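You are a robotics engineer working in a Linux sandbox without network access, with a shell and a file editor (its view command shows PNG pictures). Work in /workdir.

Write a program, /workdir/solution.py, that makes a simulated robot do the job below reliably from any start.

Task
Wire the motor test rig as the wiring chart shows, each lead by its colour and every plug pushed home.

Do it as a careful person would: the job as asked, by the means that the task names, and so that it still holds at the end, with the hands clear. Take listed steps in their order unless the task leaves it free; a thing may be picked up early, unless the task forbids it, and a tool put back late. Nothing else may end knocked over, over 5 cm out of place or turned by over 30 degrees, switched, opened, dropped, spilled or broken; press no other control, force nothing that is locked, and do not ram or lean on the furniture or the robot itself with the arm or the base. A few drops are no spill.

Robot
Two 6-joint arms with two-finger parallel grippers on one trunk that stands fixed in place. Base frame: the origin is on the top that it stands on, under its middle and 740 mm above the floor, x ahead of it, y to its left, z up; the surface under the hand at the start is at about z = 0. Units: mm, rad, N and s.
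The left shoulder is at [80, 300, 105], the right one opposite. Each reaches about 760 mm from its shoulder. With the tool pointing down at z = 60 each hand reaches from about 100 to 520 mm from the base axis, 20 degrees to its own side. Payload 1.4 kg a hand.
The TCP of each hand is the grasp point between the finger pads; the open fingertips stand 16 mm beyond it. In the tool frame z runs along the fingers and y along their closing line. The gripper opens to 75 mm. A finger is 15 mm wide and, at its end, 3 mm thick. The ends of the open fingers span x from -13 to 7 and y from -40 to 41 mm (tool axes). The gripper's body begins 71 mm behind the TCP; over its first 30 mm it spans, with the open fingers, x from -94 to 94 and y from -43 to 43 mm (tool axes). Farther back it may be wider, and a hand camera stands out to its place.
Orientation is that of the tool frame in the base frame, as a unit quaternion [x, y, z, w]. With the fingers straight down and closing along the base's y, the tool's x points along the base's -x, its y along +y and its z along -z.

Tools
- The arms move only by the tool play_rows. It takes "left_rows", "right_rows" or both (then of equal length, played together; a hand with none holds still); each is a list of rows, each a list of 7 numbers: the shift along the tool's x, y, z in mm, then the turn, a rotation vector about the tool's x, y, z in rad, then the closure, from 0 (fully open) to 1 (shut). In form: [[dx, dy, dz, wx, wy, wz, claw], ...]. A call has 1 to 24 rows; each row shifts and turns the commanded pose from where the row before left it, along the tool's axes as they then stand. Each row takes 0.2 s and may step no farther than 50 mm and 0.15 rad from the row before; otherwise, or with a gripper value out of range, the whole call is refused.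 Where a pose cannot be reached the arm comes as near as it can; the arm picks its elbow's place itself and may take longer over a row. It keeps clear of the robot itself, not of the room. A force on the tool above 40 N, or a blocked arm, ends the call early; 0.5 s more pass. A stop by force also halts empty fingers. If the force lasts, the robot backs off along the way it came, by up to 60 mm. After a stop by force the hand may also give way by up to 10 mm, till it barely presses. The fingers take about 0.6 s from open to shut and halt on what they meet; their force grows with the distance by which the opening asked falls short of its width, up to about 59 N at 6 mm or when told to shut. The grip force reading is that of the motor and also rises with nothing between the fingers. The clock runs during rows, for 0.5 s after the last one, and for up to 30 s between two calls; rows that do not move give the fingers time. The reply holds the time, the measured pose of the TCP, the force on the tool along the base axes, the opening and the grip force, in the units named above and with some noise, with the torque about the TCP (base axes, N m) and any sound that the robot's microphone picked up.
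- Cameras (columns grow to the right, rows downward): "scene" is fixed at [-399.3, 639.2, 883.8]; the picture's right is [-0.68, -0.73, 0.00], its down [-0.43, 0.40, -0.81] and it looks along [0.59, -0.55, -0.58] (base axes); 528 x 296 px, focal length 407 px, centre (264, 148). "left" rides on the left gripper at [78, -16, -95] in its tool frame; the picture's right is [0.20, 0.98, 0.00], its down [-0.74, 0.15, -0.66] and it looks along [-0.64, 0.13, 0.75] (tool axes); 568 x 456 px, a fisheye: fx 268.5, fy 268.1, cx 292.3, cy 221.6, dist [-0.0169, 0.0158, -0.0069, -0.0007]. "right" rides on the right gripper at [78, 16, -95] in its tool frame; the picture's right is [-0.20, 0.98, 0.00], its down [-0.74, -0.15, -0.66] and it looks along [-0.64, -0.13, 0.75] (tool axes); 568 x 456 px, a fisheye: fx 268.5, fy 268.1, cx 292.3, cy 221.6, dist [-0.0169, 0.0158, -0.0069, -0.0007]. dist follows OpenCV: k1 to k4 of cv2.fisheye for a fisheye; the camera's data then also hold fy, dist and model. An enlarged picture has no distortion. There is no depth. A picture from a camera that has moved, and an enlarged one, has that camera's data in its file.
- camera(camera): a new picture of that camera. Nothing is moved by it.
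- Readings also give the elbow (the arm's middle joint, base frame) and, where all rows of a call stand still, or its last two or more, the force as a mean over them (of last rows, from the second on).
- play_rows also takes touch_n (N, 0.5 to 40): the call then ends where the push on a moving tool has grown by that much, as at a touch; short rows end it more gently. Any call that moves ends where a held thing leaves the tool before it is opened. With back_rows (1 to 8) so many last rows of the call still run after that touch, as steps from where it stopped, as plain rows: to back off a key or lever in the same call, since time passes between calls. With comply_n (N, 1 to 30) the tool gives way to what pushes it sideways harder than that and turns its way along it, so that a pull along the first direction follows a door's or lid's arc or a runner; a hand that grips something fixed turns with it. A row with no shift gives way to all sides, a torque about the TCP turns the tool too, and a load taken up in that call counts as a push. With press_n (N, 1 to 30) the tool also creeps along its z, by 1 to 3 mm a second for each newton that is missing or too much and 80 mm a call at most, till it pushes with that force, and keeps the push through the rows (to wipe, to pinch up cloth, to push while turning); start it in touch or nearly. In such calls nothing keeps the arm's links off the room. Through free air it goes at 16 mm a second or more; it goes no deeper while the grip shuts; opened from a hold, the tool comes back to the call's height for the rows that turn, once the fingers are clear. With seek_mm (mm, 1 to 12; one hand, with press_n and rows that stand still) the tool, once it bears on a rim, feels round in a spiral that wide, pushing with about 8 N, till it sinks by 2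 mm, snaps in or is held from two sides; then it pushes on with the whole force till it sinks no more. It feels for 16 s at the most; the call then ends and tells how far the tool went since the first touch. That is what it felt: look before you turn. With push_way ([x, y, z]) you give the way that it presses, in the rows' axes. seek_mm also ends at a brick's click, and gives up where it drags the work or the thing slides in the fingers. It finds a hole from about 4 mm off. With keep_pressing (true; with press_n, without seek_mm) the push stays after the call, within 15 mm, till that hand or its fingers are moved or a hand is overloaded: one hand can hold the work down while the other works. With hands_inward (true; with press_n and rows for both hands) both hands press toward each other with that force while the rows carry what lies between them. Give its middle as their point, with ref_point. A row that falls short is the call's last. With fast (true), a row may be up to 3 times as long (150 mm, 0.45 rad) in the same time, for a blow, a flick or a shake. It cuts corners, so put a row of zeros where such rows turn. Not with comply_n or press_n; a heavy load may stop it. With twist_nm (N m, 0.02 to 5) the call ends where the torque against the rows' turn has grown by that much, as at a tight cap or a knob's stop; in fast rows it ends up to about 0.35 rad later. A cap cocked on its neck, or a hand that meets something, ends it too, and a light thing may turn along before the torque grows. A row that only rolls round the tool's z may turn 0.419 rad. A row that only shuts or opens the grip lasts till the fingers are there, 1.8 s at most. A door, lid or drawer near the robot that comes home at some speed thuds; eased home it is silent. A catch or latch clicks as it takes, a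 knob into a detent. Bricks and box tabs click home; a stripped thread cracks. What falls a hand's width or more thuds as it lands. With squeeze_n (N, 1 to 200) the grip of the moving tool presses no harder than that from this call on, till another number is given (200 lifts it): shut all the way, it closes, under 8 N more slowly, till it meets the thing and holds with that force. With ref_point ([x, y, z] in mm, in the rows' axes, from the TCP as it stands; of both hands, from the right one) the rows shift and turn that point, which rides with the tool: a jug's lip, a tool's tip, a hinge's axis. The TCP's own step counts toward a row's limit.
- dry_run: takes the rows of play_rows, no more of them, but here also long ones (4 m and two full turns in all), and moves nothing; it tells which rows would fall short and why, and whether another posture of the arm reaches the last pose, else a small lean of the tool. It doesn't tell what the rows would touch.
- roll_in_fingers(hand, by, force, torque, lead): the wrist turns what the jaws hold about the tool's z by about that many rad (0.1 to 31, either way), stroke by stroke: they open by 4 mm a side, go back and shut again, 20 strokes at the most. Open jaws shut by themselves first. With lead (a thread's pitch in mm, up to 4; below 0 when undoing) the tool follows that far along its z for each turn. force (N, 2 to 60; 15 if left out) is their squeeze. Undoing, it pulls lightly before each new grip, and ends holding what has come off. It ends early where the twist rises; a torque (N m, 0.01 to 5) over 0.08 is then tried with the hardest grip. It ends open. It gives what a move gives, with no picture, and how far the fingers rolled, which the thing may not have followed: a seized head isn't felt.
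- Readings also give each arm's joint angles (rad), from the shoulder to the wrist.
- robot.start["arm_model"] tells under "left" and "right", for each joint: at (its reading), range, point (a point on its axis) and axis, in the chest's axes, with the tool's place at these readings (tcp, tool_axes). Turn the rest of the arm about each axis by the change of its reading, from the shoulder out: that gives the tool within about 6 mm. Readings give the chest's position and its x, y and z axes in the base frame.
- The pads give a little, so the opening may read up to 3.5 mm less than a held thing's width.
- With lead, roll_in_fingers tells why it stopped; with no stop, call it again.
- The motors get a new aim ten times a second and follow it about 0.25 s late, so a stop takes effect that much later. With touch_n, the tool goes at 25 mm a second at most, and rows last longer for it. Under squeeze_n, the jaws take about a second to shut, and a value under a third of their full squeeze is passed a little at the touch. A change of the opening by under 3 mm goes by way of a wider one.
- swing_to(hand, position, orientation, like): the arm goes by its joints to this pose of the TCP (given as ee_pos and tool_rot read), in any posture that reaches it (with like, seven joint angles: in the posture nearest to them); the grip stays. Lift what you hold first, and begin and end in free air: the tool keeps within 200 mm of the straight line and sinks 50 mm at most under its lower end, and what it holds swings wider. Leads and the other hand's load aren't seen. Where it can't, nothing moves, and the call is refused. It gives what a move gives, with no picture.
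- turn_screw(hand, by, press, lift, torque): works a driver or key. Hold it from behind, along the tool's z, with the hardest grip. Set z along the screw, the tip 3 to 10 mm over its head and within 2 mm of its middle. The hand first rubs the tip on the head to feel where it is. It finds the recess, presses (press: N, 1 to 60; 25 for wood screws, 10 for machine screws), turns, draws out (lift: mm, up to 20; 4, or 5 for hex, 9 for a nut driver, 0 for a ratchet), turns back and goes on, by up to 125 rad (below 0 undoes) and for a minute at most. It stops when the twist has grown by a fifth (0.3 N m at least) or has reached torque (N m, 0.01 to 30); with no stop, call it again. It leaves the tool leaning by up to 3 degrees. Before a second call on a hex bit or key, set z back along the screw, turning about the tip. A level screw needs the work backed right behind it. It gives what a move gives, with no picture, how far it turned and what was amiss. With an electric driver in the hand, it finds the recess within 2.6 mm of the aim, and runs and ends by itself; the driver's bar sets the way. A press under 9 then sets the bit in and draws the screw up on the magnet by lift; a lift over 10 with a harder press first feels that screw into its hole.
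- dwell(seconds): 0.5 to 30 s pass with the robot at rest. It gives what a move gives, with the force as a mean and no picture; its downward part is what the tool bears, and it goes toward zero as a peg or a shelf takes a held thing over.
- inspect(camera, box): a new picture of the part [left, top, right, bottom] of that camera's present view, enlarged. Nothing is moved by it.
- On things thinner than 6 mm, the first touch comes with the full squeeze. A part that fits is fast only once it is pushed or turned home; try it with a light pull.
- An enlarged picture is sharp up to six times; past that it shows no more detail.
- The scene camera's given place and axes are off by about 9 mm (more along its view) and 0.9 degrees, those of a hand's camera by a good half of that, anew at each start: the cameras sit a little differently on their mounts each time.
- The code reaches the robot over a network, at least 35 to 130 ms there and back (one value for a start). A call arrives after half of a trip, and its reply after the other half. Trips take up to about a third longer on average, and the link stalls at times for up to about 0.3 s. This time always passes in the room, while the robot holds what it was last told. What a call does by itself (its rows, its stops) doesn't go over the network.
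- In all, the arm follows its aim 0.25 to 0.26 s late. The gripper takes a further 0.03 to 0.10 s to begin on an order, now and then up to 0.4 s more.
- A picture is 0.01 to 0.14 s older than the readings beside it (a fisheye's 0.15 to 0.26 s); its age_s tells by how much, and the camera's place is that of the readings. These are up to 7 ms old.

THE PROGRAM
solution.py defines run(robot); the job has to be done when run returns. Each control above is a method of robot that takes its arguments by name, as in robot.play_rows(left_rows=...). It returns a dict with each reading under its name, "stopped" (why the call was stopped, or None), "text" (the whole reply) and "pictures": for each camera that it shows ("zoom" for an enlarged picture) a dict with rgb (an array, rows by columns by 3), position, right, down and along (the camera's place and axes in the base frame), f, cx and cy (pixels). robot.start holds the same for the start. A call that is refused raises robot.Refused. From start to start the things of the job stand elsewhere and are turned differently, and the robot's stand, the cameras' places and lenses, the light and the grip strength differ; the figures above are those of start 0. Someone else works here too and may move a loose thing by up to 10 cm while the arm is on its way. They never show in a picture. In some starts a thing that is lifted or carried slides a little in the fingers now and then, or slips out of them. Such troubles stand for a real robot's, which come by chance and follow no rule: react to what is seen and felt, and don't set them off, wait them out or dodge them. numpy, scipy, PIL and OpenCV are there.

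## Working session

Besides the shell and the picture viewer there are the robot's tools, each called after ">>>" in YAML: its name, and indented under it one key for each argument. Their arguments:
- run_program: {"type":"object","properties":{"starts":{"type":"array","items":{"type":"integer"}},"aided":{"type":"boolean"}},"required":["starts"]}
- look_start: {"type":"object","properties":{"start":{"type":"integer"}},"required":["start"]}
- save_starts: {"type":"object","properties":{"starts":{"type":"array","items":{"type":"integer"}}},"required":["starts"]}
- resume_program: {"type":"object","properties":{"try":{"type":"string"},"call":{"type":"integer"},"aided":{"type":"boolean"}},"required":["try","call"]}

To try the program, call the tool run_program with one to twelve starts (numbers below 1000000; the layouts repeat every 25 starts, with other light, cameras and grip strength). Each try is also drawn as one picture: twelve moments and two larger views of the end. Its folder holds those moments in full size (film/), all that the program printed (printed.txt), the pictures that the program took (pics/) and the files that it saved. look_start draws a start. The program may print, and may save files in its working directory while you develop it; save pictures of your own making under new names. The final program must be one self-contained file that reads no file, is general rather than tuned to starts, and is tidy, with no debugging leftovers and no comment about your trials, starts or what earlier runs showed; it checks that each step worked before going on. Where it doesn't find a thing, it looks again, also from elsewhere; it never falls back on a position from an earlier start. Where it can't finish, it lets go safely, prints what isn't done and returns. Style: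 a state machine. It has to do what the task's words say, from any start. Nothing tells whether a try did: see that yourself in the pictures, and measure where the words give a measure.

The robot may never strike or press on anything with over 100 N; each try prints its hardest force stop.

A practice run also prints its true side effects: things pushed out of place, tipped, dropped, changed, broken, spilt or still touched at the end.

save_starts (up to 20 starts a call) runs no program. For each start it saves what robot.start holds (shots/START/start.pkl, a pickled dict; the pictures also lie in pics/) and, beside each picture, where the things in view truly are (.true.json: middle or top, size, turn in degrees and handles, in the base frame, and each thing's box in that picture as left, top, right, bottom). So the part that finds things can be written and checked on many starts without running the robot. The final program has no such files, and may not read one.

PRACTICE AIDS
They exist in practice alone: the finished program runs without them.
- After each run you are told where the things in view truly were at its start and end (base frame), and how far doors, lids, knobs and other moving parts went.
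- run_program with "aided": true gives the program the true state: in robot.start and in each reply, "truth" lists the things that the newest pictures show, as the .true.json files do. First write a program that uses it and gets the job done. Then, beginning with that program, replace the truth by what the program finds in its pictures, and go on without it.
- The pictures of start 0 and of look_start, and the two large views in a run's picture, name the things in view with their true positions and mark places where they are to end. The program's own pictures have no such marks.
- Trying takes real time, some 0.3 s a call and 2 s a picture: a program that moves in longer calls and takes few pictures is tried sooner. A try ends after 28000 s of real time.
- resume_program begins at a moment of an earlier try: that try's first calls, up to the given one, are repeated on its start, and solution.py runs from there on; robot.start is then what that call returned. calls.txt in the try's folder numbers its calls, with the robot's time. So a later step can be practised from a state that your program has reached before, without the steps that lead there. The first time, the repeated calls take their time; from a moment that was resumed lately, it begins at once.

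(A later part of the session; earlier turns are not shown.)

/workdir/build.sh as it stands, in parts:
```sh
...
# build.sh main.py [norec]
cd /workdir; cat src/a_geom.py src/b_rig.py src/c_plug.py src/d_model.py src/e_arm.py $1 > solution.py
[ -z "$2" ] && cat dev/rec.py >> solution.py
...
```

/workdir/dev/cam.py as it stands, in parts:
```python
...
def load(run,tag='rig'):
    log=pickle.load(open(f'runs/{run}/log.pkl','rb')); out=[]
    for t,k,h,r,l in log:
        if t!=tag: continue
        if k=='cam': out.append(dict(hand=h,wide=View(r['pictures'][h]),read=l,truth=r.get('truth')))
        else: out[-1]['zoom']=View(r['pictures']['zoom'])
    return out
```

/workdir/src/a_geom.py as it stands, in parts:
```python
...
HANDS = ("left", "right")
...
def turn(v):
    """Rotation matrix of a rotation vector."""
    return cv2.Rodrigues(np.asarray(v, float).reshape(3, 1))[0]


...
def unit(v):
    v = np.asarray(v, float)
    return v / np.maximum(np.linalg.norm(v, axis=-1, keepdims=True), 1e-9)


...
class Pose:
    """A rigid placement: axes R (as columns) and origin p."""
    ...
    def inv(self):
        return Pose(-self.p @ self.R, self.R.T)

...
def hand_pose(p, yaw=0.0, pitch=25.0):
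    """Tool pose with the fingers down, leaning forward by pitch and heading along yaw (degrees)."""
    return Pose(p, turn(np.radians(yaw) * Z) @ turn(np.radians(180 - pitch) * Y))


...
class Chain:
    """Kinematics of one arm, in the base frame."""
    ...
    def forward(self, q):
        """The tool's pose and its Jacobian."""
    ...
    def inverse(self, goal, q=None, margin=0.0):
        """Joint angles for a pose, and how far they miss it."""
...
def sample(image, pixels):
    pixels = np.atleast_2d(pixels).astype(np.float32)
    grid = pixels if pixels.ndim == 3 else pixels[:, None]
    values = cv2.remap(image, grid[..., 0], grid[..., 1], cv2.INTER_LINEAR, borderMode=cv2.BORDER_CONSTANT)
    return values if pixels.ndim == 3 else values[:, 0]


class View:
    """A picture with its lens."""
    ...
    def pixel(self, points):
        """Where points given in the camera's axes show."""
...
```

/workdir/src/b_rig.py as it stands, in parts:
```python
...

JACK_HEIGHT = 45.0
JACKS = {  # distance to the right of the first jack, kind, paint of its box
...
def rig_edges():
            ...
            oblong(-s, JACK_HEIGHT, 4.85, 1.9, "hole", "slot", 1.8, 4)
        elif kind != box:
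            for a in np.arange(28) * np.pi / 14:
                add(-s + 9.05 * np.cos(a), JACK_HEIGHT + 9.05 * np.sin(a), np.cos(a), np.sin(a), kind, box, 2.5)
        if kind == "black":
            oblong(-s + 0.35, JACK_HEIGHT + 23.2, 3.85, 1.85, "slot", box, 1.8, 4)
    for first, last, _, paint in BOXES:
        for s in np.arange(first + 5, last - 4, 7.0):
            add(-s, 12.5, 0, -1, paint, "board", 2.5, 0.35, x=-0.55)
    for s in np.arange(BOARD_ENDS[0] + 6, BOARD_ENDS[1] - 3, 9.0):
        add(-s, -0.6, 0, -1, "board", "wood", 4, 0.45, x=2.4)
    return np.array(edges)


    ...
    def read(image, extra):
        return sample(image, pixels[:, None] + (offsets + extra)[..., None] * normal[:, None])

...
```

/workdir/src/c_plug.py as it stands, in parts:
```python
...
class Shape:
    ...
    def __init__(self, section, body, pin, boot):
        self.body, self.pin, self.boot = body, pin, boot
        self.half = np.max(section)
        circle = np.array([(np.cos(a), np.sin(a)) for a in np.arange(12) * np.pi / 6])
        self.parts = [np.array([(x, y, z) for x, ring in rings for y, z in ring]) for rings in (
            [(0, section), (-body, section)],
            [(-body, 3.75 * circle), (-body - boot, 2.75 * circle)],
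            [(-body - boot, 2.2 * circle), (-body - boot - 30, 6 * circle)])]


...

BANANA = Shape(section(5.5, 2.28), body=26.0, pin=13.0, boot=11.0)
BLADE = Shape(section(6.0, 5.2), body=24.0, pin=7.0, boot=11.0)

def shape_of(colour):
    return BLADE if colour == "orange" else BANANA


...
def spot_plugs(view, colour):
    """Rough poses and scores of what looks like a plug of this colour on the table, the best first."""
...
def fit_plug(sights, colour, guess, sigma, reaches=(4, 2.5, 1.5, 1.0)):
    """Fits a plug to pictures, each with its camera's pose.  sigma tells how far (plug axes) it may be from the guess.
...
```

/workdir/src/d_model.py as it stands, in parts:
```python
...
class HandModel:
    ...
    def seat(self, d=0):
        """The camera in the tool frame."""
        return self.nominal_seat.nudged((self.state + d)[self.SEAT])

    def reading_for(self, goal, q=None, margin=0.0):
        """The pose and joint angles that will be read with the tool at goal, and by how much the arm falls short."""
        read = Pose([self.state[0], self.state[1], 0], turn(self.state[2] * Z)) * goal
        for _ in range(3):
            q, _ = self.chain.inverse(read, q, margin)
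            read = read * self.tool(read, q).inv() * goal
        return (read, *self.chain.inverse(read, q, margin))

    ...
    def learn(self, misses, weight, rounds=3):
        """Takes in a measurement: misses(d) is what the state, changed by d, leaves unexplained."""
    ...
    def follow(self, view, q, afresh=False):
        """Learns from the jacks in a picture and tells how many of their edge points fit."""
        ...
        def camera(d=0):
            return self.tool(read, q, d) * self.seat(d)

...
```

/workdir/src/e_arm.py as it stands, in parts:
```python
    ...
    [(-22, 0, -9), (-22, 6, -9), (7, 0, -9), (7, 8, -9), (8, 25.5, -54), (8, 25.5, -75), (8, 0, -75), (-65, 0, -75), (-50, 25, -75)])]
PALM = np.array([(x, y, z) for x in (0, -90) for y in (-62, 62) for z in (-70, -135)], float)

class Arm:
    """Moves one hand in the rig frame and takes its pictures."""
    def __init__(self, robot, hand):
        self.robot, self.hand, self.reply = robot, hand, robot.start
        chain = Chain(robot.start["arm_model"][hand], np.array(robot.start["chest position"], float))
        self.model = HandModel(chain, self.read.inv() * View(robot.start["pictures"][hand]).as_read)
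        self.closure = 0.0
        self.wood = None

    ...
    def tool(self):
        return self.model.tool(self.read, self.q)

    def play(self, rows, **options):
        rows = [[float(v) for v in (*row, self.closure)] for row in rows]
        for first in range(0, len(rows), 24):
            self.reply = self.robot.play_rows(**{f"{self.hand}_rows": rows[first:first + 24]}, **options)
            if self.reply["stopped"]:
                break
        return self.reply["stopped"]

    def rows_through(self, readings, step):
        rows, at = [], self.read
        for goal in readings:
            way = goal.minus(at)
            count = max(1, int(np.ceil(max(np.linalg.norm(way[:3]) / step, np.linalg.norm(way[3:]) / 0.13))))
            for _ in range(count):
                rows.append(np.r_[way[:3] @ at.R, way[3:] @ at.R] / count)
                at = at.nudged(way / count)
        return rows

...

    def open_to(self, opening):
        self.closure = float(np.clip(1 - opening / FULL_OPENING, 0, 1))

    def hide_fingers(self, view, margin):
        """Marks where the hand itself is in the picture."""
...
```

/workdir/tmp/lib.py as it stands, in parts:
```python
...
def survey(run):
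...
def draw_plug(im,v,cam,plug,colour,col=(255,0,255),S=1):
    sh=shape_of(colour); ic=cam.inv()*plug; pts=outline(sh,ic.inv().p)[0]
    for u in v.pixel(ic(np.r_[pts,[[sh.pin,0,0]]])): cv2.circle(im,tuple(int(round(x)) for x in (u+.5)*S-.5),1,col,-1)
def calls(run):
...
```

```bash
cd /workdir; sed -i 's/^JACK_HEIGHT = 45.0/JACK_HEIGHT = 46.0/; s/91\.5/92.5/; s/81\.5/82.5/g; s/add(-s, 12.5,/add(-s, 13.5,/; s/add(-s, -0.6,/add(-s, 0.4,/' src/b_rig.py
sed -i 's/3.75 \* circle/4.0 * circle/; s/2.75 \* circle/3.0 * circle/; s/body=26.0, pin=13.0, boot=11.0/body=25.8, pin=12.0, boot=12.0/; s/body=24.0, pin=7.0, boot=11.0/body=24.7, pin=7.0, boot=11.0/' src/c_plug.py
cat > tmp/t13.py <<'EOF'
exec(open('tmp/lib.py').read())
M,V=survey('005_start0'); m=M['left']; wood=np.array([.25,-.34,4.83])
log=[l for l in pickle.load(open('runs/007_start0/log.pkl','rb')) if l[0]=='plug']
ims=[]
for i,colour in ((2,'orange'),(4,'orange'),(4,'blue')):
    l=log[i]; v=View(l[3]['pictures']['left']); q=np.array(l[4]['left_joint angles'])[m.chain.joints]; print(m.follow(v,q))
    v.camera=m.tool(v.as_read*m.nominal_seat.inv(),q)*m.seat(); v.wood=wood
    z=View(log[i+1][3]['pictures']['zoom']); z.camera=v.camera; z.wood=wood; rgb=log[i+1][3]['pictures']['zoom']['rgb']
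    p=spot_plugs(z,colour)[0][0]; p,sh,n=fit_plug([(z,z.camera)],colour,p,[4,4,3,.03,.03,.2]); print(p.p,sh,n); S=shape_of(colour)
    k=3 if colour=='blue' else 2
    im=cv2.resize(rgb,None,fx=k,fy=k,interpolation=cv2.INTER_CUBIC); draw_plug(im,z,z.camera,p,colour,S=k)
    P=lambda x:tuple(int(round(a)) for a in (z.pixel(z.camera.inv()(p(x)))+.5)*k-.5)
    for x in (0,5,10,15,-S.body-10,-S.body-15): cv2.line(im,P([x,-4,0]),P([x,4,0]),(0,255,0),1)
    c=P([-12,0,0]); ims.append(cv2.getRectSubPix(im,(800,330),c))
cv2.imwrite('tmp/a.png',np.vstack(ims)[...,::-1])
EOF
python3 tmp/t13.py
```

```text
72
[ -88.13 -265.89    6.75] 0.9787234042553191 92
75
[ -88.51 -266.08    6.24] 0.8673469387755102 85
75
[ -75.99 -359.54    2.39] 0.9270833333333334 89
```

View /workdir/tmp/a.png

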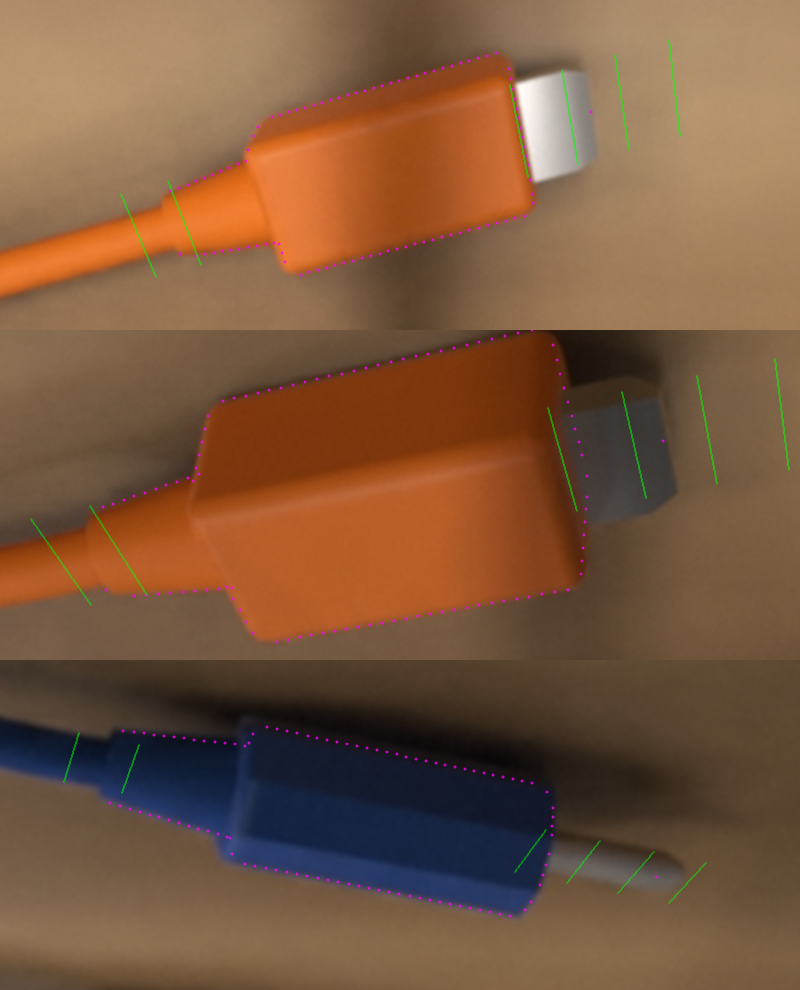

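```bash
cd /workdir; sed -i 's/body=25.8, pin=12.0, boot=12.0/body=25.8, pin=14.0, boot=10.0/; s/body=24.7, pin=7.0, boot=11.0/body=24.7, pin=7.0, boot=10.0/' src/c_plug.py
cat > tmp/t14.py <<'EOF'
exec(open('tmp/lib.py').read())
for run in ('010_start0','010_start7'):
    st,C=calls(run); h='right'
    ch=Chain(st['arm_model'][h],np.array(st['chest position']))
    rd=lambda r:Pose(r[h+'_ee_pos'],Rotation.from_quat(r[h+'_tool_rot']).as_matrix())
    cmd=rd(st); E=[]
    for i,(n,kw,r) in enumerate(C):
        if n not in('play_rows','dwell'): continue
        for row in kw.get(h+'_rows',[]): cmd=cmd*Pose(row[:3],turn(row[3:6]))
        if i==72: cmd=rd(r)
        q0=np.array(r[h+'_joint angles'])[ch.joints]; q=ch.inverse(rd(r),q0)[0]; qc=ch.inverse(cmd,q)[0]; J=ch.forward(q)[1]
        if 72<i<80 and not r['stopped']:
            lever=rd(r).R@np.array([0,0,14.]); Jp=(J[:3]+np.cross(J[3:].T,lever).T)/1000
            e=qc-q; out=[]
            for K in ([80,80,80,10,10,10],[80,80,80,40,10,10],[250,300,300,10,10,10]):
                F=np.linalg.lstsq(-Jp.T/np.array(K)[:,None],e,rcond=None)[0]; out+=[F.round(1),((e+Jp.T@F/K)*1000).round(0)]
            print(i+1,(e*1000).round(0),r[h+'_contact_force'],r[h+'_ft_torque'],'tau',-Jp.T@r[h+'_contact_force'],*out[:2],'|',*out[4:])
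ch=Chain(st['arm_model']['left'],np.array(st['chest position']))
for x in (410,432):
  for pitch in (30,40):
    for roll in (0,15,25,35):
        best=None
        for y in range(0,-300,-10):
            q,m=ch.inverse(Pose([x,y,46],turn(-np.radians(roll)*X))*hand_pose([0,0,12],0,pitch),margin=.05)
            if m>.5: break
            best=y,q
        print(x,pitch,roll,best)
EOF
python3 tmp/t14.py | sed -E 's/ +/ /g; s/\[ /[/g'
```

```text
74 [-4. 4. -2. -22. 7. 1.] [-8.0, -2.2, 4.3] [-0.05, -0.02, -0.09] tau [-0.81 1.35 -0.92 -1.29 0.13 0.1 ] [-1.6 -0.2 0.9] [-0. -0. -0. 0. -0. -0.] | [-2.6 -0.3 2.7] [-2. 1. -2. 0. -0. -0.]
75 [-7. 7. 2. -53. 15. -3.] [-14.0, -2.4, 9.3] [-0.03, -0.52, -0.11] tau [-1.97 3.13 -0.77 -1.96 0.42 0.1 ] [-3.8 -0.4 2.3] [1. -2. 5. -1. -1. -4.] | [-6. -0.7 6.4] [-3. -0. 0. -0. -1. -5.]
76 [-11. 14. 2. -81. 21. -4.] [-17.3, -1.4, 12.9] [-0.06, -0.66, -0.15] tau [-3.01 4.47 -0.24 -2.16 0.75 0.05] [-5.8 -0.7 3.9] [1. -3. 6. -1. -1. -7.] | [-9.4 -1.1 11. ] [-5. 1. -2. -1. -2. -8.]
77 [-11. 15. 7. -100. 29. -6.] [-18.5, -0.2, 20.0] [-0.01, -0.59, -0.02] tau [-3.71 7.36 2.17 -1.34 0.75 -0.01] [-7.3 -0.8 4.7] [4. -5. 12. -3. -1. -9.] | [-11.9 -1.2 13. ] [-3. -1. 3. -1. -2. -10.]
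78 [-11. 19. -2. -103. 39. -4.] [-18.2, -0.4, 19.3] [-0.11, -0.14, -0.11] tau [-3.57 7.05 2.01 -1.2 0.67 -0.01] [-8. -0.5 4.7] [8. -0. 4. -1. 1. -6.] | [-13. -0.9 13. ] [-1. 3. -6. -0. -1. -6.]
79 [-11. 16. 3. -126. 50. -2.] [-19.8, -1.9, 19.5] [-0.09, 0.0, -0.05] tau [-3.33 6.98 1.4 -1.55 0.5 0.05] [-9.6 -0.5 5.1] [11. -3. 13. -3. 3. -3.] | [-15.2 -0.9 13.8] [0. 0. 1. -0. -1. -4.]
74 [1. 7. -4. -16. 9. 4.] [-7.4, -1.8, 3.4] [0.0, -0.05, -0.01] tau [-0.13 0.95 -1.07 -1.22 -0.07 0.08] [-1.6 0.2 1. ] [4. 2. -3. 1. 2. 5.] | [-2.9 0.2 3.2] [3. 3. -5. 0. 1. 5.]
75 [-3. 10. -5. -41. 11. 3.] [-10.1, -0.4, 8.4] [-0.03, -0.08, -0.02] tau [-0.95 2.72 0.09 -1.08 0.17 0.02] [-3.3 0. 2.1] [2. 2. -3. 1. 1. 3.] | [-5.6 -0. 5.9] [-1. 3. -7. 0. 1. 3.]
76 [-3. 16. -3. -74. 19. 3.] [-16.5, 0.2, 12.3] [-0.02, -0.55, -0.05] tau [-1.87 3.9 -0.35 -1.99 0.49 -0.01] [-5.7 0. 3.9] [5. 1. 0. 0. 2. 4.] | [-9.6 0. 10.8] [1. 4. -7. 0. 1. 3.]
77 [-5. 15. 6. -100. 19. -2.] [-16.2, 0.2, 18.2] [0.01, -0.24, 0.04] tau [-1.84 6.12 1.92 -1.09 0.29 -0. ] [-7.8 -0.2 5.3] [5. -5. 11. -2. 1. -2.] | [-13.4 -0.2 14.5] [1. -1. 2. -0. -1. -3.]
78 [-3. 15. 2. -110. 30. 2.] [-14.1, 0.6, 15.1] [-0.1, 0.12, -0.04] tau [-1.76 5.02 1.44 -0.88 0.33 -0.03] [-8.5 0.2 5. ] [9. -3. 10. -2. 3. 3.] | [-13.8 0.2 13.1] [3. 1. -1. 0. 1. 3.]
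79 [-5. 19. -3. -123. 31. 1.] [-19.2, 0.4, 19.5] [-0.16, 0.09, -0.02] tau [-2.23 6.39 1.56 -1.2 0.35 -0.02] [-10. 0.1 5.8] [9. -2. 7. -1. 3. 2.] | [-16.4 0.1 15.1] [2. 3. -5. 0. 1. 2.]
80 [-8. 19. -2. -146. 32. 1.] [-22.2, -0.7, 22.3] [-0.03, 0.12, 0.06] tau [-2.13 7.2 1.55 -1.36 0.16 0.04] [-11.8 -0. 6.5] [8. -4. 12. -2. 3. 2.] | [-19. 0.1 16.6] [-0. 1. -3. 0. 0. 2.]
410 30 0 (-120, array([0.94, 1.06, 0.52, 1.24, 1.99, 0.87]))
410 30 15 (-190, array([0.97, 1.12, 0.43, 1.07, 1.86, 0.96]))
410 30 25 (-230, array([0.98, 1.09, 0.56, 0.85, 1.78, 1.03]))
410 30 35 (-280, array([1. , 1.22, 0.4 , 0.75, 1.73, 1.11]))
410 40 0 (-150, array([1.02, 1.06, 0.56, 1.11, 2.15, 0.89]))
410 40 15 (-220, array([1.04, 1.25, 0.24, 1.06, 2.04, 0.99]))
410 40 25 (-260, array([1.06, 1.23, 0.35, 0.86, 1.98, 1.06]))
410 40 35 (-290, array([1.06, 1.13, 0.61, 0.56, 1.92, 1.13]))
432 30 0 (-110, array([0.9 , 1.12, 0.39, 1.28, 1.97, 0.83]))
432 30 15 (-170, array([0.91, 1.06, 0.56, 1. , 1.83, 0.91]))
432 30 25 (-220, array([0.94, 1.15, 0.45, 0.9 , 1.76, 0.99]))
432 30 35 (-260, array([0.95, 1.14, 0.55, 0.67, 1.69, 1.07]))
432 40 0 (-140, array([0.97, 1.08, 0.52, 1.1 , 2.13, 0.85]))
432 40 15 (-200, array([0.99, 1.09, 0.55, 0.89, 2.01, 0.95]))
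432 40 25 (-240, array([1. , 1.11, 0.58, 0.72, 1.95, 1.02]))
432 40 35 (-280, array([1.02, 1.16, 0.57, 0.56, 1.89, 1.1 ]))
```

```bash
cd /workdir; python3 - <<'EOF'
s=open('src/e_arm.py').read()
s=s.replace('''PALM = np.array(''','''FINGERTIP = np.array([6, 1.7, 16])
STIFFNESS = np.array([300, 330, 330, 11, 11, 11]) * 1000.0  # of the joints, N mm per rad
PALM = np.array(''')
s=s.replace('''        self.closure = 0.0
''','''        self.aim = self.read
        self.closure = 0.0
''')
s=s.replace('''    def rows_through(self, readings, step):
        rows, at = [], self.read
''','''    def rows_through(self, readings, step, at=None):
        rows, at = [], at or self.read
        self.aim = readings[-1]
''')
s=s.replace('''    def open_to(''','''    def strain(self, goal, force, point):
        """The aim at which the soft joints, with the tool at goal, exert this force at this point."""
        reading, q, _ = self.model.reading_for(goal, self.q)
        into_base = reading.R @ goal.R.T
        pose, J = self.model.chain.forward(q)
        torques = J.T @ np.r_[into_base @ force, into_base @ np.cross(point - goal.p, force)]
        return self.model.chain.forward(q + torques / STIFFNESS)[0] * pose.inv() * reading

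    def bear(self, *aims, step=2.0, rest=1):
        """Moves the aim on from where it lies, for a hand that is in touch with something."""
        return self.play(self.rows_through(aims, step, self.aim) + [np.zeros(6)] * rest)

    def find_fingertips(self, views):
        """Learns the camera's seat from the open fingertips, which stay dark in pictures from different places."""
        view = views[0]
        grey = np.max([v.image.mean(2) / np.median(v.image.mean(2)[v.clear > 0]) for v in views], 0)
        down, found = hand_pose([0, 0, 0], 0, 30).R.T @ -Z, []
        tips = [(FINGERTIP + self.width / 2 * Y) * (1, side, 1) for side in (-1, 1)]
        for tip in tips:
            guess, lower, root = view.pixel(self.model.seat().inv()([tip, tip + down, tip - 30 * down]))
            along, per_mm = unit(lower - guess), np.linalg.norm(lower - guess)
            a, b = np.mgrid[-30:16:0.1, -22:22:0.1] * per_mm
            pixels = guess + a[..., None] * along + b[..., None] * (-along[1], along[0])
            patch = sample(grey.astype(np.float32), pixels)
            dark, light = np.percentile(patch[:200], 10), np.percentile(patch[200:], 60)
            count, labels = cv2.connectedComponents((patch < 0.55 * dark + 0.45 * light).astype(np.uint8))
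            finger = labels == np.bincount(labels[:40].ravel(), minlength=count)[1:].argmax() + 1
            last = np.flatnonzero(finger.any(1)).max()
            columns = np.flatnonzero(finger[max(0, last - 12)])
            if light < 1.5 * dark or last > len(finger) - 5 or not 15 < np.ptp(columns) < 70:
                return False
            found.append(pixels[last, int(round(columns.mean()))])
        self.model.learn(lambda d: (view.pixel(self.model.seat(d).inv()(tips)) - found).ravel(), np.eye(4) / 0.5 ** 2)
        return True

    def open_to(''')
open('src/e_arm.py','w').write(s)
EOF
cat > tmp/t15.py <<'EOF'
exec(open('tmp/lib.py').read()); exec(open('src/e_arm.py').read())
ims=[]
for run in ('005_start0','006_start3','006_start9','006_start12'):
    M,V=survey(run); st=pickle.load(open(f"shots/{run.split('start')[1]}/start.pkl",'rb'))
    class R: start=st
    for h in HANDS:
        a=Arm(R,h); a.model=M[h]; vs=[v for v in V if v.hand==h]; s0=a.model.state[12:18].copy(); sd=np.sqrt(np.diag(a.model.spread))[12:15]
        ok=a.find_fingertips([vs[0],vs[1],vs[-1],View(st['pictures'][h])]); print(run,h,ok,s0[:3],'->',a.model.state[12:15],'diff',a.model.state[12:15]-s0[:3],'sd',sd,np.degrees(a.model.state[15:18]))
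        v=vs[0]; im=v.rgb.copy(); a.hide_fingers(v,0); S=3; im=cv2.resize(im,None,fx=S,fy=S,interpolation=cv2.INTER_CUBIC)
        cs=cv2.findContours(cv2.resize(v.clear,None,fx=S,fy=S).round().astype(np.uint8),cv2.RETR_LIST,cv2.CHAIN_APPROX_NONE)[0]; cv2.drawContours(im,cs,-1,(0,255,0),1)
        for u in v.pixel(a.model.seat().inv()([(FINGERTIP+37.5*Y)*(1,s,1) for s in(-1,1)])): cv2.circle(im,tuple(int(round(x)) for x in (u+.5)*S-.5),2,(255,0,255),-1)
        if run in('005_start0','006_start9'): ims.append(cv2.resize(im[380:1150,250:1550],None,fx=.6,fy=.6,interpolation=cv2.INTER_AREA))
cv2.imwrite('tmp/a.png',np.vstack([np.hstack(ims[:2]),np.hstack(ims[2:])])[...,::-1])
EOF
python3 tmp/t15.py
```

```text
005_start0 left True [-9.11  4.31 -0.49] -> [-7.94  1.45  4.74] diff [ 1.18 -2.86  5.23] sd [1.22 1.64 1.51] [ 0.04  0.39 -0.16]
005_start0 right True [-4.67  3.1  -6.43] -> [-4.62  4.87 -5.51] diff [0.05 1.77 0.92] sd [0.97 1.49 1.13] [ 0.41 -0.37  0.34]
006_start3 left True [ 5.88 -1.02 -9.54] -> [  4.01   0.89 -10.89] diff [-1.86  1.91 -1.35] sd [1.25 1.79 1.66] [-0.3  -0.17 -0.  ]
006_start3 right True [-6.12 -2.69 -1.84] -> [-5.62 -2.19  0.12] diff [0.5  0.5  1.96] sd [0.95 1.47 1.12] [-0.53 -0.35  0.27]
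006_start9 left True [ 0.23  3.5  -7.61] -> [ 2.09  2.55 -5.74] diff [ 1.86 -0.95  1.86] sd [1.17 1.66 1.37] [ 0.31  0.2  -0.25]
006_start9 right True [ 4.69 -0.59 -5.43] -> [ 6.57 -1.29 -3.63] diff [ 1.89 -0.7   1.8 ] sd [0.99 1.55 1.17] [-0.27  0.18 -0.32]
006_start12 left True [8.37 4.   0.41] -> [ 4.81  0.36 -2.52] diff [-3.55 -3.63 -2.93] sd [1.36 1.8  1.61] [-0.54  0.07 -0.58]
006_start12 right True [-2.38 -0.21  2.26] -> [ 0.62 -1.35  5.34] diff [ 3.   -1.15  3.07] sd [0.96 1.49 1.15] [-0.05 -0.28 -0.14]
```

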